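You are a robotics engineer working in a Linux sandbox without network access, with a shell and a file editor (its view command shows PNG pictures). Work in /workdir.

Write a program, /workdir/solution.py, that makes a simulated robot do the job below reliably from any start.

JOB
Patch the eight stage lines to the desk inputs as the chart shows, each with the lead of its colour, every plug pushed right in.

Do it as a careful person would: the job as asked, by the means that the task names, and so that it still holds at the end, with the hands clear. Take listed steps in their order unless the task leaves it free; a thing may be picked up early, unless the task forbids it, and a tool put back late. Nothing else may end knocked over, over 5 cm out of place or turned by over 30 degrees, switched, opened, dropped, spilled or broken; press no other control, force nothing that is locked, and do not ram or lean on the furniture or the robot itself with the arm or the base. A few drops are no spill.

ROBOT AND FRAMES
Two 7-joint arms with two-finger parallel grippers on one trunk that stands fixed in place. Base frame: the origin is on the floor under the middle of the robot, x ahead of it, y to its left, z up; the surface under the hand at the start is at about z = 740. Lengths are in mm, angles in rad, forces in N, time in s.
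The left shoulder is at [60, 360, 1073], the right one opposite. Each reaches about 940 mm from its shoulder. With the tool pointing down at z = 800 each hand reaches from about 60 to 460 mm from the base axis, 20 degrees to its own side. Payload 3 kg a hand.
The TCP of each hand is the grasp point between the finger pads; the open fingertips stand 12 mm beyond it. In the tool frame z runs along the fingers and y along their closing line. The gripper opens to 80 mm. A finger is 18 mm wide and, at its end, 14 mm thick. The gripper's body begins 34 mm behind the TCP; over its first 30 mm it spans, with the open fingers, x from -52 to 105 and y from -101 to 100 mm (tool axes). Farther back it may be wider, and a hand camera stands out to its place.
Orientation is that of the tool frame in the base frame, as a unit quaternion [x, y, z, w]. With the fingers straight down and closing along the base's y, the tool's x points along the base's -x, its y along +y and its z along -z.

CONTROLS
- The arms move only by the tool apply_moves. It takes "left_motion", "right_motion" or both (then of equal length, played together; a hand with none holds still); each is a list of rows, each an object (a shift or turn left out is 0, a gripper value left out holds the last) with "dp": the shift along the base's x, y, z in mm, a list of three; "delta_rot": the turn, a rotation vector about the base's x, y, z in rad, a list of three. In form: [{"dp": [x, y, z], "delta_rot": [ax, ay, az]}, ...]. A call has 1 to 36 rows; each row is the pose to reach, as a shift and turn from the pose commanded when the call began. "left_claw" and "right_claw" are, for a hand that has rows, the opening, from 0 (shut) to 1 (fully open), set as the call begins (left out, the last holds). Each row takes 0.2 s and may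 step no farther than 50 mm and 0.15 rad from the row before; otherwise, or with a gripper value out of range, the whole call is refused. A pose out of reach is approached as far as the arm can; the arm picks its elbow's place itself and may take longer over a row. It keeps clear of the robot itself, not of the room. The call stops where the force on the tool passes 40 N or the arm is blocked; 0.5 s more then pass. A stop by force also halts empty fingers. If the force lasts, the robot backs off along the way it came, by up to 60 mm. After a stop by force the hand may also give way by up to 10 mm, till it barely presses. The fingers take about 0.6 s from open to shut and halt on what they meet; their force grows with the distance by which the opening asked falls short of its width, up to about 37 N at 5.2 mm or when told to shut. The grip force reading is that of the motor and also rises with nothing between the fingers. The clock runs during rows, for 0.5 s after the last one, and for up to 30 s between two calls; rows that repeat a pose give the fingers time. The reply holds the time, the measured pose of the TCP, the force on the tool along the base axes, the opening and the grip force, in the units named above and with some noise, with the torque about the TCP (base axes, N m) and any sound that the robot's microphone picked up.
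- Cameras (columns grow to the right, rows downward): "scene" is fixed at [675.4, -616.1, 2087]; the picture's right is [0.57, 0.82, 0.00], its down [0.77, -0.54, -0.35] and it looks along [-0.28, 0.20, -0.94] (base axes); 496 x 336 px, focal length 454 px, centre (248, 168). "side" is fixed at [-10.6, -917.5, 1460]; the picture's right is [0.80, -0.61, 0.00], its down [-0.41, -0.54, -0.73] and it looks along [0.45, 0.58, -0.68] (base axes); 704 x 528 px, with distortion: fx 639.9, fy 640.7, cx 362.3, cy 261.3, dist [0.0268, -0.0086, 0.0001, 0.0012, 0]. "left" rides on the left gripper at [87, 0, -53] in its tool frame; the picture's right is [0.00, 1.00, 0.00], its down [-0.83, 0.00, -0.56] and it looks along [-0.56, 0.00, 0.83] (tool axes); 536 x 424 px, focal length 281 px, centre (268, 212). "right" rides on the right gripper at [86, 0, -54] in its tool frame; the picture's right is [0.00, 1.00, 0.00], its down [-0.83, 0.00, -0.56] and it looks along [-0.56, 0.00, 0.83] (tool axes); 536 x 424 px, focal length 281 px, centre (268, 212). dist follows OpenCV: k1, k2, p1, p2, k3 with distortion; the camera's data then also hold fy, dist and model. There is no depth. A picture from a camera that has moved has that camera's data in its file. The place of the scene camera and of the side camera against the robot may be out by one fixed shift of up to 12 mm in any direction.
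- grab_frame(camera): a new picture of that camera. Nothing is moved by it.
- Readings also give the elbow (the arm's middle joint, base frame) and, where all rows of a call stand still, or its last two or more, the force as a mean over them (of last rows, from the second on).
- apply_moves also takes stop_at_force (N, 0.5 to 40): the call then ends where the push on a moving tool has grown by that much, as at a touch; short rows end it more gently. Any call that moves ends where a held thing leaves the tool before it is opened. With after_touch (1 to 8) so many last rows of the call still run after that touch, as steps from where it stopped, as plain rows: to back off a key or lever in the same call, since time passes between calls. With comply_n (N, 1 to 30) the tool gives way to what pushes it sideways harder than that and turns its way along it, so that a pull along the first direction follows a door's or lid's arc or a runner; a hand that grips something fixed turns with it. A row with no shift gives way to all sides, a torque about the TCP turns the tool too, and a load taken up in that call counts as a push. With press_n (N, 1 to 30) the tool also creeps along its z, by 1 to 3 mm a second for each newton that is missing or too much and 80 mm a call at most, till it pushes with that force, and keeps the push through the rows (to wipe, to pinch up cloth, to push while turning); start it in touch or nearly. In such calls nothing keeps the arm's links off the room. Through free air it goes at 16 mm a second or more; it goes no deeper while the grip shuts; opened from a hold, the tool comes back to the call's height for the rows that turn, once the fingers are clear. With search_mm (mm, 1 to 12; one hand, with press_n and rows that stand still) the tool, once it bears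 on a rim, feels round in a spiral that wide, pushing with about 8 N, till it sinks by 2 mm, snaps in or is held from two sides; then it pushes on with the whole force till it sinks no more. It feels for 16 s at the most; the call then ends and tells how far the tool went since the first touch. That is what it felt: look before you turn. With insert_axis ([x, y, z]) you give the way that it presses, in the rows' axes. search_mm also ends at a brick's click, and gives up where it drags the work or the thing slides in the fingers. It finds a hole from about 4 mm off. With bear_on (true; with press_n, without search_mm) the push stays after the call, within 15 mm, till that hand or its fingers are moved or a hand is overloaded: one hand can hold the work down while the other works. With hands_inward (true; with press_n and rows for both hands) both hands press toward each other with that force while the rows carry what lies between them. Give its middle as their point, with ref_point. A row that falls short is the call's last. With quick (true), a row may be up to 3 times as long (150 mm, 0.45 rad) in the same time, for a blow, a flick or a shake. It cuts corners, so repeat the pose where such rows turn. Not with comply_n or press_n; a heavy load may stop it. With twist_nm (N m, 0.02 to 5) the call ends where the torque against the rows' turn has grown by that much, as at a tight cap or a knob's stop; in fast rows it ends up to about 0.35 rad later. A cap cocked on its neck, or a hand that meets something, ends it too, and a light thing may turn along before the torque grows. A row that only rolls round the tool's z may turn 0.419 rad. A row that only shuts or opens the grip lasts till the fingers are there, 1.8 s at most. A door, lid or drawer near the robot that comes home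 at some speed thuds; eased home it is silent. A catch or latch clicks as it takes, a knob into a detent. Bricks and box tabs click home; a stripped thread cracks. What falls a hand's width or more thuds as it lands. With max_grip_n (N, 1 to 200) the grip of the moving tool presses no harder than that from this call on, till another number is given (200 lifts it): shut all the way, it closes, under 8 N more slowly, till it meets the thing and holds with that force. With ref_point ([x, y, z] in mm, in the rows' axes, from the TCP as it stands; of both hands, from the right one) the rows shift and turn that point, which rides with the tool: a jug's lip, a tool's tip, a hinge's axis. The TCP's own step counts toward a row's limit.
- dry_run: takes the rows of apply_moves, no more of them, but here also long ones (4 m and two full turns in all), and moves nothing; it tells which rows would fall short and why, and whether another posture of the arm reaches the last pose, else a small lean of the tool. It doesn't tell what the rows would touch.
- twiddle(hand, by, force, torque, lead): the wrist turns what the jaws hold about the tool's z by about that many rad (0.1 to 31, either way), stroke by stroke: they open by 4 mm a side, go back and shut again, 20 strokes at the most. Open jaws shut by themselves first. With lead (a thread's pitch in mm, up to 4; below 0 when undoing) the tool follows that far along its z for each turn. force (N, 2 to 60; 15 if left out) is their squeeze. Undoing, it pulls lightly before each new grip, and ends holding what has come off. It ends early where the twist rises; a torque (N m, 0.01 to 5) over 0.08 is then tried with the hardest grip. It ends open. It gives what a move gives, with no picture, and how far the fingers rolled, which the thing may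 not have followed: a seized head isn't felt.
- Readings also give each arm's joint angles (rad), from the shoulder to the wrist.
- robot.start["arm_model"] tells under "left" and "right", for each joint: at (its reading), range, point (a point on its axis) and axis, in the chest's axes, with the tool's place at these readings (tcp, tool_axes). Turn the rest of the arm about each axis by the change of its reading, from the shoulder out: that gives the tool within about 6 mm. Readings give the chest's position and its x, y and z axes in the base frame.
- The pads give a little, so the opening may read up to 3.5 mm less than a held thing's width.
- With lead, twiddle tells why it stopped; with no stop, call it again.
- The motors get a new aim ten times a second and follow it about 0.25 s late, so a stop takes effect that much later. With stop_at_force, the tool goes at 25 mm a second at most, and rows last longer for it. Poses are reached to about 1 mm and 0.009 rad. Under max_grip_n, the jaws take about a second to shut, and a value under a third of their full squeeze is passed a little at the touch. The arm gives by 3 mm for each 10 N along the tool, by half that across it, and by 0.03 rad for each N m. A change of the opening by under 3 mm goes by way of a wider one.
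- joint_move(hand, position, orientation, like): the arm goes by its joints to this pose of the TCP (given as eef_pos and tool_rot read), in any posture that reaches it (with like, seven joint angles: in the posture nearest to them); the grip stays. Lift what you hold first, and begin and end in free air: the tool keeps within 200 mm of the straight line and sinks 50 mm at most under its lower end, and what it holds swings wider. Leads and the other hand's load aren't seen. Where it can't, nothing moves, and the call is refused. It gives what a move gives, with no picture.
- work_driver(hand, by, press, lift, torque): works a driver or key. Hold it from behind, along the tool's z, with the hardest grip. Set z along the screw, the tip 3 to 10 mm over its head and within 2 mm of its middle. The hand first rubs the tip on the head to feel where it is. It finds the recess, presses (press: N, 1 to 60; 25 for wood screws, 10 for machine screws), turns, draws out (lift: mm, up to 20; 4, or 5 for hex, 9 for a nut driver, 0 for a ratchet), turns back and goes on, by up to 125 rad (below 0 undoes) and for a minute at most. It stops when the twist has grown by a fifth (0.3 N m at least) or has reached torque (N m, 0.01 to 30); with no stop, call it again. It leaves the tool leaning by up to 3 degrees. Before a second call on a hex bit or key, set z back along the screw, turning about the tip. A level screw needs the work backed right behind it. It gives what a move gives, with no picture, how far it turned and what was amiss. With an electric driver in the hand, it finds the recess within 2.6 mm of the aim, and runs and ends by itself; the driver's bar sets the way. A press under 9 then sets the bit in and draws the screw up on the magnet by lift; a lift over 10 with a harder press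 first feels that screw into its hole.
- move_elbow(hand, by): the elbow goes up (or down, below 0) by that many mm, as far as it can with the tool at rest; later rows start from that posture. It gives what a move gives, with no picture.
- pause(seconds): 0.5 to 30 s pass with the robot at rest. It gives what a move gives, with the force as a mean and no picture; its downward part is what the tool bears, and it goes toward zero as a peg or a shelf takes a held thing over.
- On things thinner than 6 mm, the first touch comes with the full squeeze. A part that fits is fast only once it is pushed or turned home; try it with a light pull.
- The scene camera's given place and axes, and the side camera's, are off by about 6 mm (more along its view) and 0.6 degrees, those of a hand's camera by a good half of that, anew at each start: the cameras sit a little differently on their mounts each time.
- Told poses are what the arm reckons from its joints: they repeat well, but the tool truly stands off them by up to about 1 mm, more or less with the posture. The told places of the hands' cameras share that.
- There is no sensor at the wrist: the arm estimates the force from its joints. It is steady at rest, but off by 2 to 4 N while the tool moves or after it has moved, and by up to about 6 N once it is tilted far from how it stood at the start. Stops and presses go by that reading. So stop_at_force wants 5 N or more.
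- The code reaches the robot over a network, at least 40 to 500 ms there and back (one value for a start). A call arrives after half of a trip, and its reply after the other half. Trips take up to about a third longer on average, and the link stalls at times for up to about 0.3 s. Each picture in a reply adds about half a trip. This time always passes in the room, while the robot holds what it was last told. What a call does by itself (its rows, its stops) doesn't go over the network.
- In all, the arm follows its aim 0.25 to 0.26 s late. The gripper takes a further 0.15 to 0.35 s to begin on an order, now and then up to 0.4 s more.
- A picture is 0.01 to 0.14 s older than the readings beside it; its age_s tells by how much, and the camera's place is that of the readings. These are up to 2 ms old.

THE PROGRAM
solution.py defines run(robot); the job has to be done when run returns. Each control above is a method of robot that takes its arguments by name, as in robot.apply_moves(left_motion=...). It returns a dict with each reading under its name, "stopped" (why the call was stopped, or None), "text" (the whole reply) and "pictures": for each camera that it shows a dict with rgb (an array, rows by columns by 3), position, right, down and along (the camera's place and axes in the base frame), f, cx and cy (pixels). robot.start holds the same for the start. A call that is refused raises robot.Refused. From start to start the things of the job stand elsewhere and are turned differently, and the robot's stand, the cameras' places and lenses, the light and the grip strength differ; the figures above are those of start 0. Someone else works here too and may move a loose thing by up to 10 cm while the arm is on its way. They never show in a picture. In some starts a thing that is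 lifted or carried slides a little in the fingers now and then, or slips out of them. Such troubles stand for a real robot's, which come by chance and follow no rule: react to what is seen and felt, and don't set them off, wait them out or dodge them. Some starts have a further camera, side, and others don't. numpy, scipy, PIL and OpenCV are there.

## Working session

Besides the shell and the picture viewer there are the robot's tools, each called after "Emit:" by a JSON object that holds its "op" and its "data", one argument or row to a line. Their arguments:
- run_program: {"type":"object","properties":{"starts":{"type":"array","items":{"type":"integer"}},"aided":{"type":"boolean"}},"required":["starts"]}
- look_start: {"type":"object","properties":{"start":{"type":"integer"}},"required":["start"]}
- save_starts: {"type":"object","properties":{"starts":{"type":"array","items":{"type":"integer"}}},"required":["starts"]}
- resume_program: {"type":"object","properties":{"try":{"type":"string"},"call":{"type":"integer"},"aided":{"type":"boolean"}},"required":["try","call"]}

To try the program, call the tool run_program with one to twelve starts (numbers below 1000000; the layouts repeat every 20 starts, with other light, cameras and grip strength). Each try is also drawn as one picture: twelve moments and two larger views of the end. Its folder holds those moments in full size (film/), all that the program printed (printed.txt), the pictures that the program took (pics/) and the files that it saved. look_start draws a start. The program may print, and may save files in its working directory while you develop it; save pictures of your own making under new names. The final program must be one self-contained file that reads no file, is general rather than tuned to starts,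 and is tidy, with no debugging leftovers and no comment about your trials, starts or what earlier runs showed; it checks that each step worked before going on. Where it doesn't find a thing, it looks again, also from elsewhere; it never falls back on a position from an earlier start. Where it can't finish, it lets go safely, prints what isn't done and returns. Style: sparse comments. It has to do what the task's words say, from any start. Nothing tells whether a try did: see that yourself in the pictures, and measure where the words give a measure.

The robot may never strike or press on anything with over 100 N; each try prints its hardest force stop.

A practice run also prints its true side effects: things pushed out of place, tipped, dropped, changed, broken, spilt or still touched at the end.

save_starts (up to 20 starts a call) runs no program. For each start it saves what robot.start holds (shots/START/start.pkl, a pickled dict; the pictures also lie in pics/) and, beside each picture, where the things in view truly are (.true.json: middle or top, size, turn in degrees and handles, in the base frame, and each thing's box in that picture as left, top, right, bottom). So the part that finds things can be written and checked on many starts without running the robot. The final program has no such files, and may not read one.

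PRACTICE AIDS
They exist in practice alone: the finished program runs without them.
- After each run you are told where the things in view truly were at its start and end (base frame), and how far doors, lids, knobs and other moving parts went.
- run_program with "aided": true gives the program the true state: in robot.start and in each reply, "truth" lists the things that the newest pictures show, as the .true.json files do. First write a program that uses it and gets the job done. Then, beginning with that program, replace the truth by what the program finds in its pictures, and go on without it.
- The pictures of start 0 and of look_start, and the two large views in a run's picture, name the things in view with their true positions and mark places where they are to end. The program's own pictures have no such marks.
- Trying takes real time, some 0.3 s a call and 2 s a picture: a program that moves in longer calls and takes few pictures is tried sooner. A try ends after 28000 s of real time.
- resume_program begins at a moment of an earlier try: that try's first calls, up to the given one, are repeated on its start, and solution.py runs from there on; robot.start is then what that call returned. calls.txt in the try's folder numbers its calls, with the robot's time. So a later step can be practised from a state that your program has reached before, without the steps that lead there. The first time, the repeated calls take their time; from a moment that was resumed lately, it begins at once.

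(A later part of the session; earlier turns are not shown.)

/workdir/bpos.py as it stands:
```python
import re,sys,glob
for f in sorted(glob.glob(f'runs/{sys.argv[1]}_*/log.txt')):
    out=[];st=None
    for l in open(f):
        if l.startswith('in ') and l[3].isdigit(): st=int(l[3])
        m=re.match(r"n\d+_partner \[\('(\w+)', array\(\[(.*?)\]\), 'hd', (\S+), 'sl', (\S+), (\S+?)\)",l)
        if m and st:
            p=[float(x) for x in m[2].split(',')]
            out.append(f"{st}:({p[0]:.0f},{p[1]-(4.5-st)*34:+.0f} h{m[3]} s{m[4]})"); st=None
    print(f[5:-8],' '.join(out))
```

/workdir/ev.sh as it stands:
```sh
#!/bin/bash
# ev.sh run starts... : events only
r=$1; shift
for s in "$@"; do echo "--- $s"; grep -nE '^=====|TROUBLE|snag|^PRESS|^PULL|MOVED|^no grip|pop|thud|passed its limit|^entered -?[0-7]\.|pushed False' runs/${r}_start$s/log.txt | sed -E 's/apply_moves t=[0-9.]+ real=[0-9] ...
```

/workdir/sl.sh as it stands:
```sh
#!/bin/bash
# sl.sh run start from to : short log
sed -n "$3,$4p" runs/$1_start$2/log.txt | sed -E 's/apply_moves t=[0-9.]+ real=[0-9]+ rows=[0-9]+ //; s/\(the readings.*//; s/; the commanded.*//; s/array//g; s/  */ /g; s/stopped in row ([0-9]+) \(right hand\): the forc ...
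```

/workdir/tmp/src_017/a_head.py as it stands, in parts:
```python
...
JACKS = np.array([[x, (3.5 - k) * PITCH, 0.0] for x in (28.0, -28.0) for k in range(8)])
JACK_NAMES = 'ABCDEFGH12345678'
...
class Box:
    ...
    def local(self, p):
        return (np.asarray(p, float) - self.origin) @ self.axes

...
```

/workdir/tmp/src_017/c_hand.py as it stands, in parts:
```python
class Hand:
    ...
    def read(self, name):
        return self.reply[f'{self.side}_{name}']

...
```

```bash
cd /workdir; W=90 ./ev.sh 018 20 22 27 24; python3 bpos.py 018; for s in 20 22 27 24; do echo; echo $s; sed -n '/===== inspection/,$p' runs/018_start$s/log.txt | grep -E "stands|PRESS" | tr -s ' ' | tr '\n' ';'; done
```

```text
--- 20

11:===== white | 54:no grip Grip(cost=np.float64(18.659337278329073), pos=([ 368.6, -258. , 778.2]), rot=([ | 57:n008_TROUBLE [] the plug lies where the hand cannot grip it | 60:PULL 8 | 65: #57 rows=16 p=[ -27.3 -119.1 75.4] F=[-1.1, -0.5, -0.4] w=13.0 heard: pop | 94:n014_TROUBLE [] the plug is not where it was seen | 103:no grip Grip(cost=np.float64(43.31900472199323), pos=([ 379.7, -356.5, 764.4]), rot=([ | 106:n017_TROUBLE [] the plug lies where the hand cannot grip it | 109:PULL 8 | 114: #95 rows=16 p=[ -27.4 -118.9 75.3] F=[-0.3, 0.1, -1.2] w=13.0 heard: pop | 169:n024_snag [] [ 27.4 -85.5 70.2] | 172:n025_snag [] [ 26.8 -85.2 71.8] | 
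180:===== blue | 226:no grip Grip(cost=np.float64(14.181142413011289), pos=([ 364.9, -226.8, 772. ]), rot=( | 229:n035_TROUBLE [] the plug lies where the hand cannot grip it | 232:PULL 7 | 237: #189 rows=16 p=[-27.4 -85.4 75.4] F=[-0.9, 1.3, -1.0] w=13.0 heard: pop | 267:no grip Grip(cost=np.float64(45.078035704634495), pos=([ 380. , -336.3, 765.4]), rot=( | 270:n041_TROUBLE [] the plug lies where the hand cannot grip it | 273:PULL 7 | 278: #219 rows=16 p=[-27.6 -84.1 75.5] F=[-0.7, -0.1, -0.6] w=13.0 heard: pop | 
345:===== yellow | 
421:===== grey | 448:entered -0.5 | 493:pushed False [-1.6 0.7 29.2] [-6.4, -3.5, 29.7] | 497:n072_snag [] [ 23.1 -108.7 83.3] | 500:n073_snag [] [ 23.4 -108.5 93.2] | 
511:===== green | 587:n087_snag [] [23.6 59.9 89.3] | 
604:===== purple | 694:PRESS D 0.0 | 
722:===== red | 778:n121_TROUBLE [] the arm did not get there | 814:n125_snag [] [ 22.9 126.3 140.6] | 
825:===== orange | 
900:===== inspection | 
--- 22

11:===== white | 54:no grip Grip(cost=np.float64(15.043374134430936), pos=([ 363.4, -267.6, 775.2]), rot=([ | 57:n008_TROUBLE [] the plug lies where the hand cannot grip it | 60:PULL 8 | 65: #57 rows=16 p=[ -28.2 -119. 75.7] F=[-1.1, 1.1, 0.6] w=13.3 heard: pop | 94:n014_TROUBLE [] the plug is not where it was seen | 103:n017_TROUBLE [] the plug is not where it was seen | 106:PULL 8 | 111: #95 rows=16 p=[ -28.5 -119.2 75.7] F=[-0.7, 1.0, 0.7] w=13.3 heard: pop | 166:n024_snag [] [ 26.2 -82.6 68.3] | 
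174:===== blue | 223:no grip Grip(cost=np.float64(18.547592648288425), pos=([ 364.2, -254.3, 770.4]), rot=( | 226:n035_TROUBLE [] the plug lies where the hand cannot grip it | 229:PULL 7 | 234: #188 rows=16 p=[-27.9 -84.5 75.1] F=[1.6, -1.2, 1.6] w=13.0 heard: pop | 264:no grip Grip(cost=np.float64(45.78322341550412), pos=([ 376.5, -343.3, 767.6]), rot=([ | 267:n041_TROUBLE [] the plug lies where the hand cannot grip it | 270:PULL 7 | 275: #218 rows=16 p=[-27.8 -84.5 75.5] F=[-0.2, 0.9, 1.7] w=13.3 heard: pop | 
354:===== yellow | 381:entered 0.3 | 428:n065_snag [] [ 21.9 -44. 74.8] | 
436:===== grey | 521:n081_snag [] [ 20.6 -109.8 88.1] | 
544:===== green | 571:entered 4.1 | 605:PRESS 5 0.0 | 649:n108_TROUBLE [] the arm did not get there | 661:n111_TROUBLE [] the hand met something above the plug | 664:PULL 5 | 669: #511 rows=16 p=[-29. -17.9 75.4] F=[1.0, 1.4, 1.4] w=13.0 heard: pop | 682:entered -0.3 | 690:pushed False [ 0.9 1.3 29.2] [0.0, 0.0, 9.2] | 
734:===== purple | 765:pushed False [ 0. 1.5 35. ] [0.8, -0.3, 32.9] | 
826:===== red | 835: #634 rows=4 p=[-117.1 -241.3 -35.4] F=[-0.7, 1.0, 2.7] w=25.5 stop4 passed its limit  | 853:entered 1.0 | 859:entered 0.4 | 865:entered -0.0 | 867: #657 rows=3 p=[-26.8 84.5 27.9] F=[-0.6, 1.3, 1.7] w=13.0 stop3 passed its limit at 4 | 
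915:===== orange | 
1003:===== inspection | 1071:PRESS B 11.5 | 
--- 27

11:===== white | 57:no grip Grip(cost=np.float64(12.33960215872486), pos=([ 411.5, -158.4, 778.6]), rot=([[ | 60:n009_TROUBLE [] the plug lies where the hand cannot grip it | 65:PULL 8 | 70: #61 rows=16 p=[ -28.1 -119.2 75. ] F=[0.1, -1.2, -0.7] w=13.0 heard: pop | 106:n018_TROUBLE [] the plug is not where it was seen | 119:n023_TROUBLE [] the plug is not where it was seen | 122:PULL 8 | 127: #105 rows=16 p=[ -28. -118.8 74.9] F=[-0.2, -2.0, 1.6] w=13.0 heard: pop | 183:n031_snag [] [ 20.3 -83.2 77.1] | 
193:===== blue | 261:n045_TROUBLE [] the arm did not get there | 264:n046_snag [] [-110.3 -45.2 63. ] | 
318:===== yellow | 388:n065_snag [] [ 21.3 -50.2 68.5] | 
411:===== grey | 
514:===== green | 569:PRESS 5 0.0 | 578:n102_snag [] [-28.3 -30.1 170.5] | 631:n112_snag [] [23.8 51.8 78.2] | 
651:===== purple | 685:n122_snag [] [-32.7 61.2 135.4] | 723:n131_TROUBLE [] the arm did not get there | 726:n132_snag [] [-110. 91.4 150. ] | 757:pushed False [-1.5 0.9 35.4] [-2.4, -3.4, 24.8] | 781:PRESS D 5.0 | 809:PRESS D 5.0 | 
837:===== red | 
943:===== orange | 965:n177_TROUBLE [] the lead is caught | 971:n178_snag [] [-100.3 140.1 63.7] | 974:n179_snag [] [-100.1 138.3 62.1] | 977:n180_snag [] [-100.3 135.6 62.4] | 984:BOX MOVED [-19.8 6.4 0. ] 8.146512228532906 | 1047:n198_TROUBLE [] the second plug is not in sight | 1050:PULL 1 | 1055: #795 rows=16 p=[-28.3 118. 75.6] F=[-1.3, -2.2, -0.6] w=13.0 heard: pop | 1057:n199_TROUBLE [] the lead is caught | 1086:n203_TROUBLE [] the plug does not stand right in the fingers | 1172:n216_snag [] [29.8 84. 50.7] | 
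1183:===== inspection | 1308:PRESS C 0.0 | 1317:PRESS D 6.0 | 1326:PRESS 5 0.0 | 1392:PRESS D 5.0 | 
--- 24

11:===== white | 56:no grip Grip(cost=np.float64(12.57512127841804), pos=([ 412.5, -110.8, 778.9]), rot=([[ | 59:n008_TROUBLE [] the plug lies where the hand cannot grip it | 62:PULL 8 | 67: #59 rows=16 p=[ -27.5 -118.9 76.2] F=[-0.6, -0.5, -0.5] w=13.1 heard: pop | 97:n014_TROUBLE [] the plug is not where it was seen | 106:n017_TROUBLE [] the plug is not where it was seen | 109:PULL 8 | 114: #97 rows=16 p=[ -27.9 -118.3 76.1] F=[0.5, -1.0, -0.3] w=13.1 heard: pop | 171:n024_snag [] [ 23.7 -86.8 69.5] | 
179:===== blue | 225:no grip Grip(cost=np.float64(20.310035594896807), pos=([415. , -95.6, 765.4]), rot=([[ | 228:n034_TROUBLE [] the plug lies where the hand cannot grip it | 231:PULL 7 | 236: #189 rows=16 p=[-27.9 -84.4 75.4] F=[0.4, -0.6, -0.8] w=13.1 heard: pop | 266:no grip Grip(cost=np.float64(40.586326173805666), pos=([ 427. , -201.8, 768.5]), rot=( | 269:n040_TROUBLE [] the plug lies where the hand cannot grip it | 272:PULL 7 | 277: #219 rows=16 p=[-28.5 -84.5 75.1] F=[0.8, -0.3, -1.4] w=13.2 heard: pop | 
338:===== yellow | 
413:===== grey | 444:pushed False [ 1.5 0.9 33.8] [-6.9, -0.7, 33.0] | 483:n067_snag [] [ 25.4 -120.1 82.6] | 
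491:===== green | 561:n078_snag [] [23.4 49.8 80.2] | 
569:===== purple | 625:n088_TROUBLE [] the arm did not get there | 642:n091_TROUBLE [] the lead is caught | 651:n094_TROUBLE [] the plug is not where it was seen | 660:n097_TROUBLE [] the plug is not where it was seen | 663:PULL 3 | 668: #520 rows=16 p=[-26.7 50.3 76. ] F=[1.9, -0.4, -1.7] w=13.1 heard: pop | 681:entered -0.2 | 704:no grip Grip(cost=np.float64(16.58710235287815), pos=([469.3, 6. , 766.7]), rot=([[ 0. | 707:n104_TROUBLE [] the plug lies where the hand cannot grip it | 
710:===== red | 
783:===== orange | 
870:===== inspection | 
018_start20 8:(-93,+185 h98 s5) 8:(-83,+81 h100 s3) 8:(-119,+135 h91 s23) 7:(-101,+173 h119 s24) 7:(-87,+69 h83 s47) 7:(-120,+117 h99 s26) 4:(-111,+162 h114 s24) 6:(120,+50 h-98 s-1) 5:(-113,+181 h113 s7) 3:(-129,+156 h114 s2) 2:(-101,+186 h131 s23) 1:(-117,+131 h98 s25)
018_start22 8:(-97,+175 h91 s24) 8:(-90,+95 h98 s23) 8:(-123,+148 h91 s24) 7:(-97,+155 h94 s22) 7:(-81,+68 h91 s2) 7:(-122,+109 h97 s2) 4:(-117,+168 h119 s7) 6:(-132,+178 h103 s6) 5:(-130,+163 h113 s23) 5:(-94,+130 h177 s26) 3:(-117,+156 h99 s22) 2:(-124,+150 h108 s23) 1:(-124,+140 h104 s23)
018_start24 8:(-97,+183 h96 s24) 8:(-83,+94 h98 s4) 8:(-122,+144 h91 s5) 7:(-98,+161 h115 s26) 7:(-88,+64 h81 s46) 7:(-122,+111 h105 s2) 4:(-120,+165 h114 s24) 6:(-134,+174 h107 s22) 5:(-121,+167 h118 s23) 3:(-129,+158 h108 s22) 3:(-46,+126 h160 s0) 2:(-123,+168 h106 s24) 1:(-123,+143 h107 s4)
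018_start27 8:(-99,+183 h101 s22) 8:(-88,+78 h103 s3) 8:(-124,+144 h91 s24) 7:(-113,+136 h98 s24) 4:(-116,+170 h116 s23) 6:(-121,+178 h120 s23) 5:(-121,+170 h113 s24) 3:(-115,+140 h89 s24) 2:(-99,+172 h135 s7) 1:(-130,+121 h178 s7)

20
 stands A 0.88 0.0; stands B 0.91 -0.5; stands C 0.73 0.5; stands D 0.79 1.5; stands E 0.87 0.0; stands F 1.84 0.5; stands G 0.94 0.0; stands H 0.72 4.0; stands 1 1.09 0.5; stands 2 0.84 0.0; stands 3 0.9 -0.5; stands 4 3.0 0.5; stands 5 1.34 0.0; stands 6 2.29 0.0; stands 7 1.54 -0.5; stands 8 1.39 0.5;
22
 stands A 0.73 -3.0; stands B 0.54 11.5; stands C 0.89 0.5; stands D 2.24 1.0; stands E 1.86 0.0; stands F 3.15 1.0; stands G 3.04 0.0; stands H 1.86 0.5; stands 1 1.98 0.5; stands 2 0.71 1.5; stands 3 1.55 3.5; stands 4 2.99 1.5; stands 5 1.94 3.5; stands 6 1.97 -1.5; stands 7 1.34 -0.5; stands 8 0.98 0.5;PRESS B 11.5; stands B 0.42 -0.5;
27
 stands A 0.34 3.5; stands B 0.91 1.0; stands C 0.0 -4.0; stands D 1.19 6.0; stands E 0.96 2.5; stands F 2.01 1.0; stands G 1.74 1.0; stands H 1.06 0.0; stands 1 2.26 1.0; stands 2 1.74 1.0; stands 3 1.01 1.0; stands 4 2.03 0.0; stands 5 0.0 -4.0; stands 6 2.28 1.0; stands 7 1.79 -0.5; stands 8 4.44 0.0;PRESS C 0.0;PRESS D 6.0;PRESS 5 0.0; stands C 0.3 -0.5; stands D 0.82 5.0; stands 5 0.3 -1.5;PRESS D 5.0; stands D 0.46 5.5;
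24
 stands A 0.67 1.0; stands B 0.83 -1.5; stands C 1.29 -2.0; stands E 0.77 1.5; stands F 1.55 0.5; stands G 2.26 -4.0; stands H 1.13 1.0; stands 1 2.21 0.0; stands 2 0.99 0.5; stands 3 1.32 -2.0; stands 4 2.48 0.0; stands 5 1.61 -2.0; stands 6 1.93 4.0; stands 7 1.27 0.0; stands 8 1.11 0.5;
```

View /workdir/runs/018_start22/film.png

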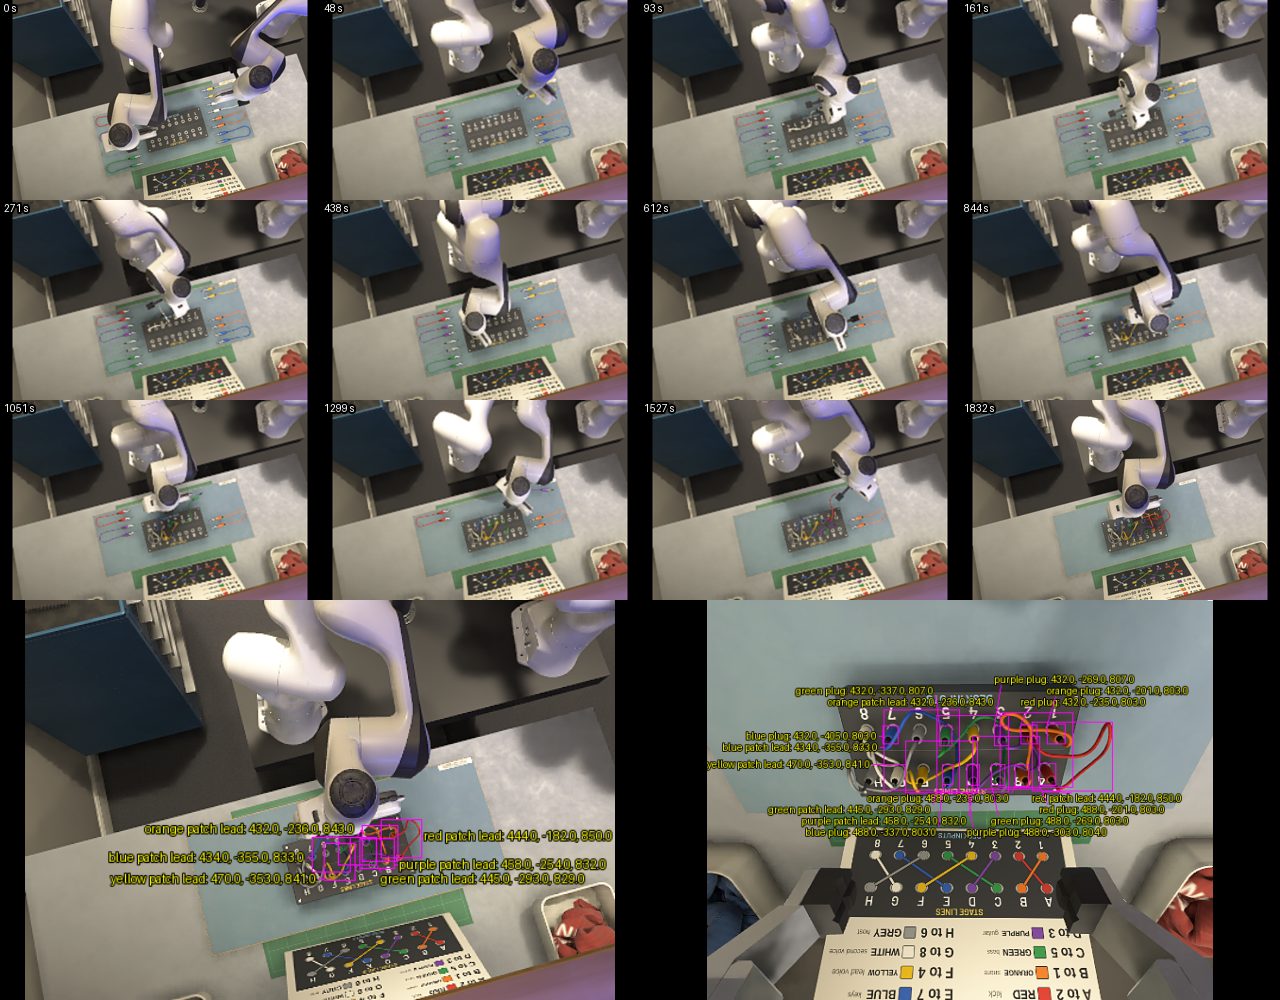

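```bash
cd /workdir; echo 20; ./sl.sh 018 20 486 497; echo 22; ./sl.sh 018 22 678 694; ./sl.sh 018 22 757 768; ./sl.sh 018 22 1071 1080; echo 27;  ./sl.sh 018 27 750 760;  ./sl.sh 018 27 781 789; ./sl.sh 018 27 809 817; ./sl.sh 018 27 1308 1335; echo 24; ./sl.sh 018 24 436 446
```

```text
20
 #375 p=[28. -118.9 84.2] F=[-2.1, 0.0, 0.3] w=12.7
n071_held [('grey', '', 'hd', 0, 'sl', -89, 0.5)] [1.7 0.3 64.9] -0.9
 #377 p=[27.4 -120. 71.3] F=[-0.5, 0.5, 1.1] w=12.7
 #378 p=[27.7 -120.3 53.6] F=[-0.3, -2.6, 3.6] w=12.7
entered 11.3
 #379 p=[28.9 -121.2 36.6] F=[-3.8, -4.5, 22.2] w=12.7
 #380 p=[29.3 -121.4 35.7] F=[-6.4, -3.5, 29.7] w=12.7
pushed False [-1.6 0.7 29.2] [-6.4, -3.5, 29.7]
 #381 p=[28.9 -121.6 36.9] F=[-1.0, -0.4, 0.7] w=19.4
 #382 p=[22.8 -108.5 68.2] F=[1.1, -2.1, -2.3] w=19.7
 #383 p=[23.1 -108.7 83.3] F=[-0.7, -0.7, -0.6] w=19.7 stop1 F
n072_snag [] [23.1 -108.7 83.3]
22
n112_held [('green', '', 'hd', 0, 'sl', -89, 0.34)] [1.6 0.5 59.8] -1.0
 box 0.79 0.77 [0.2 -0.9 0. ] -0.09
 #520 p=[-29.4 -19.5 67. ] F=[0.3, 0.2, 2.9] w=13.0
 #521 p=[-28.7 -19.6 60.2] F=[0.2, 0.5, 0.8] w=13.0 stop1 F
entered -0.3
 #522 p=[-28.2 -18.1 75.7] F=[0.3, 1.1, 1.3] w=13.0
n113_held [('green', '', 'hd', 0, 'sl', -88, 0.35)] [1.8 0.3 60.1] -2.3
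 box 0.78 0.76 [0.1 -0.6 0. ] -0.04
 #524 p=[-28.8 -17. 67. ] F=[1.1, 0.6, 2.1] w=13.0
 #525 p=[-28.3 -17. 49.2] F=[2.4, -0.8, 2.0] w=13.0
entered 11.0
 #526 p=[-27.1 -16.9 31. ] F=[0.0, 0.0, 9.2] w=13.0 stop8 F
pushed False [0.9 1.3 29.2] [0.0, 0.0, 9.2]
 #527 p=[-27.2 -17. 31.2] F=[-0.1, 0.0, 2.4] w=20.0
 #528 p=[-31.2 -6.1 74.5] F=[-1.3, 0.2, 1.3] w=20.0
 #529 p=[-31.5 -5.9 169. ] F=[0.9, 1.0, 1.6] w=20.0
in 5
n123_held [('purple', '', 'hd', 0, 'sl', -88, 0.52)] [3.3 0.5 64.7] -2.4
 box 0.99 0.67 [0. -0.8 0. ] -0.09
 #578 p=[-28. 49.1 70.3] F=[0.1, 0.4, 3.1] w=12.8
 #579 p=[-27.9 50. 52.9] F=[2.1, 2.0, 4.6] w=12.8
entered 11.9
 #580 p=[-26.7 49.6 36.1] F=[1.1, 1.4, 27.6] w=12.8
 #581 p=[-26.3 48.9 31.3] F=[2.4, -1.2, 25.7] w=13.0
 #582 p=[-26.3 48.8 29.9] F=[0.8, -0.3, 32.9] w=13.0
pushed False [0. 1.5 35. ] [0.8, -0.3, 32.9]
 #583 p=[-28.2 49.8 28.7] F=[-1.0, 1.4, 4.7] w=20.0
 #584 p=[-32.7 60.6 73.5] F=[0.0, 0.0, 1.7] w=20.0
 #585 p=[-32.5 60.5 168.8] F=[0.7, 1.1, 2.7] w=20.0
PRESS B 11.5
 #791 p=[28.8 84.1 169.2] F=[0.3, 0.0, 3.2] w=26.1
 #792 p=[29.1 85.4 80.1] F=[-0.6, 1.9, 2.0] w=26.4
 #793 p=[28. 85.5 42.8] F=[-2.2, 0.1, 6.1] w=26.4
 #794 p=[28.3 85.8 42.9] F=[-1.1, 2.0, 5.9] w=14.2
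 #795 p=[28.9 86.9 39.8] F=[-3.6, 1.9, 6.8] w=14.2 stop1 F
 #796 p=[28.6 87.2 40.8] F=[-1.0, -0.2, 4.6] w=20.3
 #797 p=[28.6 72.4 84.2] F=[-0.9, 0.4, 1.5] w=20.3
 #798 p=[28.6 73.2 168.9] F=[-0.1, 0.4, 2.0] w=20.3
 #799 p=[-56.8 82.7 168.9] F=[0.6, 1.0, 2.4] w=80.0
27
 box 0.85 0.64 [-0.3 -0.2 0. ] -0.16
 #574 p=[28.5 16.3 77.8] F=[0.8, -3.0, 1.3] w=13.0
 #575 p=[28.4 16.1 59.3] F=[1.9, -3.6, 2.1] w=13.0
entered 11.5
 #576 p=[30.3 16.4 40.7] F=[-0.1, -4.2, 16.3] w=13.0
 #577 p=[30.9 16.6 39.3] F=[0.4, -2.7, 20.7] w=13.0
 #578 p=[30.5 16.7 35.5] F=[-2.4, -3.4, 24.8] w=13.0
pushed False [-1.5 0.9 35.4] [-2.4, -3.4, 24.8]
 #579 p=[28.7 16.3 36.2] F=[-0.1, -1.6, 1.3] w=19.8
 #580 p=[17.2 19. 79.9] F=[0.5, -2.1, 1.5] w=19.8
 #581 p=[16.6 18.8 169.9] F=[-2.2, -1.0, 0.4] w=19.8
PRESS D 5.0
 #595 p=[28. 16.4 169.8] F=[0.4, -2.9, 0.6] w=26.0
 #596 p=[28. 16.5 80.2] F=[-0.7, -3.3, 1.1] w=26.0
 #597 p=[28.1 16.1 35.3] F=[-0.4, -1.8, 3.1] w=26.0
 #598 p=[28.1 16.2 35.8] F=[-0.5, -3.0, 3.8] w=13.0
 #599 p=[28.6 16.6 35.8] F=[-2.8, -5.2, 3.6] w=13.0 stop1 F
 #600 p=[28.6 16.8 35.8] F=[-2.6, -3.1, -0.4] w=20.1
 #601 p=[27.5 4.6 79.5] F=[-1.3, -2.5, 0.5] w=20.1
 #602 p=[28.4 4.7 168.8] F=[-2.3, -1.1, 0.7] w=20.1
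PRESS D 5.0
 #615 p=[27.3 16.9 169.6] F=[0.0, -2.8, 1.4] w=25.4
 #616 p=[27.4 17.4 79.1] F=[-2.0, -0.7, 2.1] w=25.4
 #617 p=[27.4 16.7 34.7] F=[-2.4, -1.8, 2.9] w=25.4
 #618 p=[27.5 16.6 34.9] F=[-2.0, -0.2, 1.6] w=13.3
 #619 p=[28.2 17.5 31.9] F=[-0.4, -2.2, 4.8] w=13.0 stop1 F
 #620 p=[27.6 16.8 31.3] F=[0.3, -2.6, 2.1] w=20.1
 #621 p=[27.2 5.1 75.9] F=[-0.4, -1.7, 0.1] w=20.1
 #622 p=[27.9 4.8 169.3] F=[-1.1, -2.2, 0.6] w=20.1
PRESS C 0.0
 #967 p=[27. 51.2 169.6] F=[0.6, -2.4, 0.9] w=25.7
 #968 p=[27.2 51.7 79.3] F=[-1.2, -3.1, 1.9] w=25.7
 #969 p=[26.9 51.8 30.4] F=[-1.0, -2.1, 3.8] w=25.7
 #970 p=[27.2 51.6 30.1] F=[-0.3, -4.2, 4.1] w=13.3
 #971 p=[28.1 51.8 29.8] F=[-5.1, -4.4, 23.3] w=13.3
 #972 p=[27.3 51.1 29.4] F=[-1.3, -3.0, 3.5] w=20.1
 #973 p=[27.2 39.3 73.6] F=[-1.8, -2.2, 0.0] w=20.1
 #974 p=[27.2 39.6 169.8] F=[-1.2, -1.5, 2.7] w=20.1
PRESS D 6.0
 #975 p=[27.2 17.4 169.7] F=[0.5, -2.1, 1.0] w=26.4
 #976 p=[26.8 17.1 79.6] F=[1.1, -2.8, 0.5] w=26.4
 #977 p=[26.9 17.2 35.7] F=[-0.6, -1.6, 2.4] w=26.4
 #978 p=[27. 17.1 35.9] F=[1.2, -2.1, 2.0] w=13.0
 #979 p=[28.1 17.6 36.1] F=[0.2, -2.3, 5.8] w=13.0 stop1 F
 #980 p=[27.6 16.7 34.9] F=[0.6, -2.0, 0.7] w=20.1
 #981 p=[27.5 5.7 79.7] F=[-0.9, -1.7, -1.5] w=20.1
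 #982 p=[26.9 5.3 168.7] F=[-0.1, -0.8, 1.3] w=20.1
PRESS 5 0.0
 #983 p=[-28.4 -17.5 168.3] F=[1.2, -3.9, 0.4] w=26.0
 #984 p=[-28.8 -17.9 78.9] F=[-1.0, -3.2, 0.1] w=26.0
 #985 p=[-28.2 -17.8 30.8] F=[0.1, -1.4, 6.4] w=26.0
 #986 p=[-28.1 -17.2 30.8] F=[-1.4, 0.8, 6.9] w=13.0
 #987 p=[-27.9 -17.3 27.3] F=[-4.0, -4.0, 27.1] w=13.3
 #988 p=[-28.3 -17.3 27.1] F=[0.8, -2.9, 7.4] w=20.1
 #989 p=[-29. -28.9 70.9] F=[-0.6, -1.9, -1.6] w=20.1
 #990 p=[-29.2 -29.4 169. ] F=[-0.2, -1.3, 1.3] w=20.1
 #991 p=[-58. 50.3 169.1] F=[-0.9, -2.5, 2.1] w=80.0
24
n061_held [('grey', '', 'hd', 0, 'sl', -89, 0.64)] [2.3 -0.4 63.6] -1.5
 box 0.69 0.79 [-0.3 -0.2 0. ] -0.01
 #340 p=[-27.3 -51.7 70.5] F=[0.0, 0.2, -0.7] w=13.0
 #341 p=[-27.7 -51.4 51.8] F=[2.8, -0.8, 0.8] w=13.0
entered 11.8
 #342 p=[-27. -51. 32.6] F=[-1.6, -0.1, 17.3] w=13.0
 #343 p=[-27.3 -50.9 29.8] F=[-3.4, -0.3, 22.8] w=13.0
 #344 p=[-27. -50.7 29.8] F=[-6.9, -0.7, 33.0] w=13.1
pushed False [1.5 0.9 33.8] [-6.9, -0.7, 33.0]
 #345 p=[-27.9 -51.6 30.1] F=[-1.4, 0.5, 1.4] w=20.0
 #346 p=[-31.8 -40.4 73.7] F=[1.1, -0.4, -1.3] w=20.1
```

```bash
cd /workdir; grep -h "^pushed" runs/01[678]_start*/log.txt | tr -s ' ' | awk '{print}' | sed 's/\[ /[/' | sort | awk '{printf "%s; ", $0}' | cut -c1-9000
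```

```text
pushed False [-1.5 0.9 35.4] [-2.4, -3.4, 24.8]; pushed False [-1.6 0.7 29.2] [-6.4, -3.5, 29.7]; pushed False [-2. 0. 34.2] [-11.9, 9.1, 26.2]; pushed False [-2.6 -5.7 10.5] [-0.9, 0.8, 4.8]; pushed False [0. 1.5 35. ] [0.8, -0.3, 32.9]; pushed False [0.9 1.3 29.2] [0.0, 0.0, 9.2]; pushed False [1.5 0.9 33.8] [-6.9, -0.7, 33.0]; pushed True [-0. -0.4 31.8] [0.5, -0.8, 11.7]; pushed True [-0. -1.9 34.7] [1.5, 6.1, 12.0]; pushed True [-0. 0.7 32.9] [-1.2, 2.4, 24.4]; pushed True [-0. 0.7 32.9] [2.3, -0.7, 8.0]; pushed True [-0.1 0.1 31.6] [-4.9, -1.9, 16.3]; pushed True [-0.2 -1.2 32.3] [1.3, 2.5, 15.3]; pushed True [-0.2 0.5 32.4] [3.7, 0.1, 15.6]; pushed True [-0.2 0.6 32. ] [-1.5, 1.6, 20.0]; pushed True [-0.2 0.6 32.5] [-2.6, 0.1, 14.1]; pushed True [-0.2 0.8 32.8] [0.0, -2.5, 10.3]; pushed True [-0.2 1.3 33.2] [1.7, 1.0, 16.8]; pushed True [-0.3 -0. 31.4] [-2.2, -1.5, 16.2]; pushed True [-0.3 -0.2 31.6] [-4.3, 2.8, 17.7]; pushed True [-0.3 0.3 32.5] [-0.4, 0.5, 9.1]; pushed True [-0.3 0.4 31.5] [2.2, -2.9, 14.5]; pushed True [-0.3 0.8 32.9] [3.6, 0.0, 11.8]; pushed True [-0.3 1. 32. ] [-3.5, -3.4, 13.0]; pushed True [-0.4 -0.3 31.9] [-1.3, 0.5, 13.1]; pushed True [-0.4 -0.6 31.6] [-0.4, -1.5, 11.3]; pushed True [-0.4 -0.8 32.7] [1.4, 0.1, 7.8]; pushed True [-0.4 0.2 32.1] [-0.4, -1.6, 16.5]; pushed True [-0.4 0.9 31.3] [-0.1, 4.0, 17.7]; pushed True [-0.4 1. 32.1] [2.2, -1.3, 13.7]; pushed True [-0.5 -1.9 31.3] [0.8, 4.2, 12.9]; pushed True [-0.5 0.9 29.5] [-4.1, 1.1, 22.6]; pushed True [-0.5 1. 31.3] [-1.2, -4.1, 17.7]; pushed True [-0.6 0.9 32.8] [-3.3, -4.0, 16.7]; pushed True [-0.7 -0. 32.4] [1.2, -2.9, 14.0]; pushed True [-0.8 -0. 31.7] [-1.0, -1.2, 17.7]; pushed True [-0.8 -0.1 32.7] [-4.3, 2.6, 10.0]; pushed True [-0.8 -0.2 31.8] [-0.3, -0.7, 9.6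]; pushed True [-0.8 0.1 27.4] [-11.8, 1.5, 28.7]; pushed True [-0.8 0.5 32.2] [-8.4, -0.8, 24.3]; pushed True [-0.8 0.7 30.7] [-4.6, 0.1, 26.4]; pushed True [-0.8 0.9 33. ] [1.3, 0.7, 11.3]; pushed True [-0.8 0.9 33.4] [0.4, -2.5, 18.4]; pushed True [-0.8 1.4 33.9] [-2.2, 0.9, 20.2]; pushed True [-0.9 -0.7 32.3] [2.1, 0.6, 17.7]; pushed True [-0.9 0.2 33.8] [0.5, -2.8, 11.1]; pushed True [-0.9 0.5 32.5] [-3.0, -0.5, 13.3]; pushed True [-0.9 0.5 32.5] [1.5, -0.9, 11.7]; pushed True [-0.9 1.1 32. ] [2.6, 1.1, 13.7]; pushed True [-0.9 1.3 30.3] [1.6, 3.7, 21.0]; pushed True [-1. -0. 32.5] [2.4, -1.9, 16.3]; pushed True [-1. 0.5 31.8] [-0.9, -3.6, 16.0]; pushed True [-1.1 -1.5 34.7] [-1.2, 6.3, 16.0]; pushed True [-1.1 0.4 31.6] [-2.4, -1.6, 11.9]; pushed True [-1.1 1.2 31.8] [1.9, -1.0, 13.2]; pushed True [-1.2 0.2 32.4] [0.5, 0.5, 8.2]; pushed True [-1.3 -0.5 32.8] [1.9, 0.2, 17.3]; pushed True [-1.3 0.5 33.8] [2.1, -5.6, 19.5]; pushed True [-1.3 0.5 34. ] [0.1, -3.6, 19.0]; pushed True [-1.3 0.8 32.5] [-1.7, -0.3, 10.1]; pushed True [-1.5 0.7 32.8] [0.8, 0.0, 12.0]; pushed True [-1.6 -0.1 32.5] [1.7, 1.7, 13.6]; pushed True [-1.6 -1.3 33.3] [-3.0, 5.2, 19.5]; pushed True [-1.6 0. 32.3] [-3.2, 0.0, 12.0]; pushed True [-1.6 1. 34.5] [-1.1, -3.6, 16.4]; pushed True [-1.7 -0.1 33.1] [-2.3, 3.2, 18.2]; pushed True [-1.7 0.2 32.5] [3.6, 1.6, 11.8]; pushed True [-1.8 0.4 38.9] [2.2, 3.6, 14.4]; pushed True [-1.9 -1.7 35.3] [-3.8, 11.4, 27.3]; pushed True [-1.9 0.4 33.6] [0.9, -3.5, 15.2]; pushed True [-2. -1.5 36.2] [-3.4, 4.9, 26.0]; pushed True [-2. 0.9 34.1] [3.3, -4.5, 15.3]; pushed True [-2.1 -1.2 33.3] [-0.7, 2.9, 17.1]; pushed True [-2.2 -1.6 34. ] [-0.7, 7.6, 20.1]; pushed True [-2.3 0.2 32.1] [4.7, -2.0, 11.9]; pushed True [-2.4 0. 34. ] [3.9, 0.5, 13.8]; pushed True [-2.4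 0.4 35. ] [-4.1, -6.5, 16.0]; pushed True [-2.4 0.8 34.2] [0.1, -8.5, 16.5]; pushed True [-2.5 -0.6 33.5] [2.8, -0.6, 16.3]; pushed True [-2.5 0.5 34.5] [2.4, 1.4, 15.7]; pushed True [-2.6 -0.7 33.2] [0.6, 0.0, 18.0]; pushed True [-2.6 0.3 32.7] [5.2, 0.1, 18.2]; pushed True [-2.6 0.3 34.2] [6.2, 3.9, 19.6]; pushed True [-2.8 -0. 38.2] [-7.1, 4.9, 15.0]; pushed True [-2.8 -0.8 33.6] [7.9, -1.1, 18.6]; pushed True [-2.8 0.3 33.7] [3.8, -1.0, 15.0]; pushed True [-2.8 0.3 35.7] [6.1, 1.9, 14.1]; pushed True [-2.8 0.7 34.6] [4.6, 2.8, 14.6]; pushed True [-2.9 1.2 35.7] [3.6, 6.4, 24.3]; pushed True [-3.1 -0.4 34.7] [4.3, -2.1, 14.9]; pushed True [-3.1 0.1 34.9] [2.9, -0.3, 17.1]; pushed True [-3.1 0.7 35.4] [3.9, 1.7, 13.7]; pushed True [-3.2 0.3 33.1] [4.9, -3.7, 15.6]; pushed True [-3.2 0.7 33.4] [-2.2, 0.2, 27.6]; pushed True [-3.4 0.6 34.9] [4.0, -0.9, 11.5]; pushed True [-3.4 0.7 37.7] [3.6, 4.3, 14.4]; pushed True [-3.5 -0.6 34.8] [-0.9, 4.1, 15.2]; pushed True [-3.5 0. 33.2] [5.9, -0.2, 18.2]; pushed True [-3.5 0.1 33.2] [0.1, -3.7, 22.6]; pushed True [-3.5 0.1 38.6] [-4.0, 5.8, 13.7]; pushed True [-3.8 0.8 33.6] [6.1, -0.1, 21.1]; pushed True [-4.1 -1.1 34.4] [0.9, 7.3, 23.2]; pushed True [-4.2 0.1 35. ] [1.7, 1.4, 19.8]; pushed True [-5.1 0.6 31.7] [-3.1, 1.1, 3.4]; pushed True [-5.3 -0.4 35.5] [2.7, 2.0, 21.2]; pushed True [0. 0.3 30.8] [-4.4, 0.3, 16.8]; pushed True [0. 1.3 33.7] [0.9, 1.3, 13.7]; pushed True [0.1 -0. 28.6] [-4.9, 2.2, 22.7]; pushed True [0.1 -0. 30.1] [-6.5, 0.2, 25.9]; pushed True [0.1 -0.6 31. ] [-1.1, -2.1, 17.8]; pushed True [0.1 0.4 29.7] [-5.2, 1.2, 24.1]; pushed True [0.1 0.6 31.3] [-1.6, -3.9, 19.4]; pushed True [0.1 0.9 31. ] [-6.2, -3.6, 23.5]; pushed True [0.2 -0.9 36. ] [1.3, 1.0, 8.9]; pushed True [0.2 0.6 31.1] [-4.5, -1.4, 15.1];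 pushed True [0.2 0.6 31.3] [-2.7, -0.7, 18.3]; pushed True [0.2 0.6 31.5] [-2.0, -1.4, 16.1]; pushed True [0.2 0.8 32.3] [-0.8, 0.4, 9.3]; pushed True [0.3 -0.6 32.1] [0.1, -2.4, 10.9]; pushed True [0.3 -1. 31.1] [-2.5, -0.5, 16.6]; pushed True [0.3 0.3 31.2] [-2.3, -0.1, 16.3]; pushed True [0.3 0.6 32.4] [0.4, -4.4, 13.5]; pushed True [0.4 0.1 31.6] [-4.1, -4.4, 15.6]; pushed True [0.4 0.3 31. ] [-2.7, 1.0, 20.0]; pushed True [0.4 0.3 31.6] [0.8, -0.8, 14.6]; pushed True [0.4 0.7 31.2] [-4.3, 0.6, 15.8]; pushed True [0.4 0.7 31.8] [-3.9, -4.8, 13.6]; pushed True [0.5 -0.7 32.3] [-4.0, 1.4, 10.9]; pushed True [0.6 -1. 30. ] [-3.0, -0.6, 14.2]; pushed True [0.6 0.2 30.1] [-4.7, 2.4, 23.3]; pushed True [0.6 0.4 29.9] [-3.5, -1.2, 12.5]; pushed True [0.7 0.1 39.7] [0.3, 0.3, -8.4]; pushed True [0.7 0.3 31.5] [1.4, -0.3, 14.9]; pushed True [0.7 0.6 30.9] [-2.1, 2.6, 16.0]; pushed True [0.7 0.9 31.3] [-5.0, -4.4, 13.9]; pushed True [0.8 0.7 31.4] [-2.2, -4.4, 19.7]; pushed True [0.8 1.3 31.2] [0.0, -0.9, 17.0]; pushed True [0.9 0.5 30.4] [-4.0, 1.5, 16.2]; pushed True [0.9 0.7 31. ] [-1.1, 3.5, 20.5]; pushed True [1. 0.6 33. ] [0.4, 1.3, 9.4]; pushed True [1.1 -0. 34.5] [-2.6, 0.4, 8.6]; pushed True [1.1 0. 37.1] [5.0, 0.7, 18.9]; pushed True [1.1 0.6 31.7] [-0.6, 1.3, 1.7]; pushed True [1.2 -1.4 30.1] [-2.7, -1.6, 18.8]; pushed True [1.2 0.3 31.1] [0.1, 4.0, 20.7]; pushed True [1.2 0.8 31.7] [-0.5, 1.4, 14.4]; pushed True [1.3 -0.4 30.1] [-2.0, 0.3, 18.3]; pushed True [1.3 0.4 31.4] [-6.3, 0.0, 18.5]; pushed True [1.4 -0.4 30.5] [-5.8, -1.7, 16.3]; pushed True [1.4 -1.3 29.7] [-2.5, 0.2, 16.7]; pushed True [1.4 0.6 30.9] [-4.1, 2.3, 19.0]; pushed True [1.4 2.1 31. ] [-0.4, 3.1, 20.6]; pushed True [1.5 -0.2 29.3] [-8.6, -0.3, 27.1]; pushed True [1.5 0.2 30.4] [-4.2, 0.2, 14.7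]; pushed True [1.6 0.2 30.1] [-2.6, -1.3, 4.2]; pushed True [1.6 1.3 31.4] [-4.0, 2.1, 24.0]; pushed True [1.7 0.2 29.4] [-9.3, 0.1, 29.1]; pushed True [1.7 0.3 29.8] [-3.2, 2.9, 19.3]; pushed True [1.7 1. 30. ] [-2.0, 4.1, 14.4]; pushed True [1.8 0.2 34.6] [-0.8, -5.0, 17.2]; pushed True [2. -0.1 29.1] [-5.1, 0.3, 24.3]; pushed True [2. -0.5 30.8] [-0.4, -3.9, 12.0]; pushed True [2. 0.4 29.2] [-5.9, 3.0, 20.5]; pushed True [2.1 1.4 31.4] [-3.3, 3.1, 20.2]; pushed True [2.2 0.1 33.4] [-0.9, 0.5, 9.7]; pushed True [2.3 1.5 30.3] [-4.7, -5.0, 17.0]; pushed True [2.4 1.1 30.6] [-2.1, -2.9, 23.5]; pushed True [2.9 0.2 28.3] [-7.1, 3.0, 26.7]; pushed True [4.2 -2. 28.1] [-2.4, -7.6, 21.2]; 
```

```bash
cd /workdir; python3 - <<'E'
import pickle,glob,numpy as np
exec(open('src/a_head.py').read())
for s in (20,22,27,24):
    f=sorted(glob.glob(f'runs/018_start{s}/n*_end.pkl'))[0]
    o=pickle.load(open(f,'rb')); box=Box(*o['box'])
    out=[]
    for t in o['truth']:
        if t['name'].endswith('plug'):
            p=box.local(t['centre']); j=np.argmin(np.linalg.norm(JACKS[:,:2]-p[:2],axis=1))
            out.append(f"{JACK_NAMES[j]}:{t['name'][:3]}:{t['centre'][2]:.0f}/{t['tilt']}")
        elif 'lead' not in t['name']: out.append(str(t))
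    print(s,' '.join(sorted(out)))
E
grep -n "grasp" runs/018_start20/calls.txt | head -3; head -c 600 runs/018_start20/calls.txt; cat runs/018_start20/printed.txt | head -20
```

```text
20 1:ora:803/0 2:red:803/0 3:pur:803/0 5:gre:803/0 7:blu:803/0 A:red:803/0 B:ora:803/1 C:gre:803/0 D:pur:803/0 E:blu:803/0
22 1:ora:803/0 2:red:803/0 3:pur:807/1 5:gre:807/1 7:blu:803/0 A:red:803/0 B:ora:803/1 C:gre:803/0 D:pur:804/0 E:blu:803/0
27 1:ora:803/0 2:red:803/0 3:pur:803/0 5:gre:803/0 7:blu:803/0 A:red:804/0 B:ora:803/0 C:gre:803/0 D:pur:807/0 E:blu:803/1
24 1:ora:803/1 1:pur:758/95 2:red:803/0 3:pur:803/0 5:gre:803/0 7:blu:803/0 A:red:804/1 B:ora:803/0 C:gre:804/0 E:blu:803/0
1 3.2 s apply_moves
2 4.8 s apply_moves
3 4.8 s grab_frame
4 6.9 s apply_moves
5 7.0 s grab_frame
6 9.4 s apply_moves
7 9.5 s grab_frame
8 11.9 s apply_moves
9 12.0 s grab_frame
10 15.1 s apply_moves
11 15.1 s grab_frame
12 16.6 s apply_moves
13 16.6 s grab_frame
14 19.7 s apply_moves
15 19.7 s grab_frame
16 25.2 s apply_moves
17 25.3 s grab_frame
18 27.1 s apply_moves
19 27.2 s grab_frame
20 30.6 s apply_moves
21 35.1 s apply_moves
22 35.1 s grab_frame
23 36.3 s dry_run
24 41.3 s apply_moves
25 42.8 s apply_moves
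26 45.8 s apply_moves
27 48.0 s apply_moves
28 51.4 s apply_moves
29 55.5 s applAll eight leads are patched.
real 3967
```

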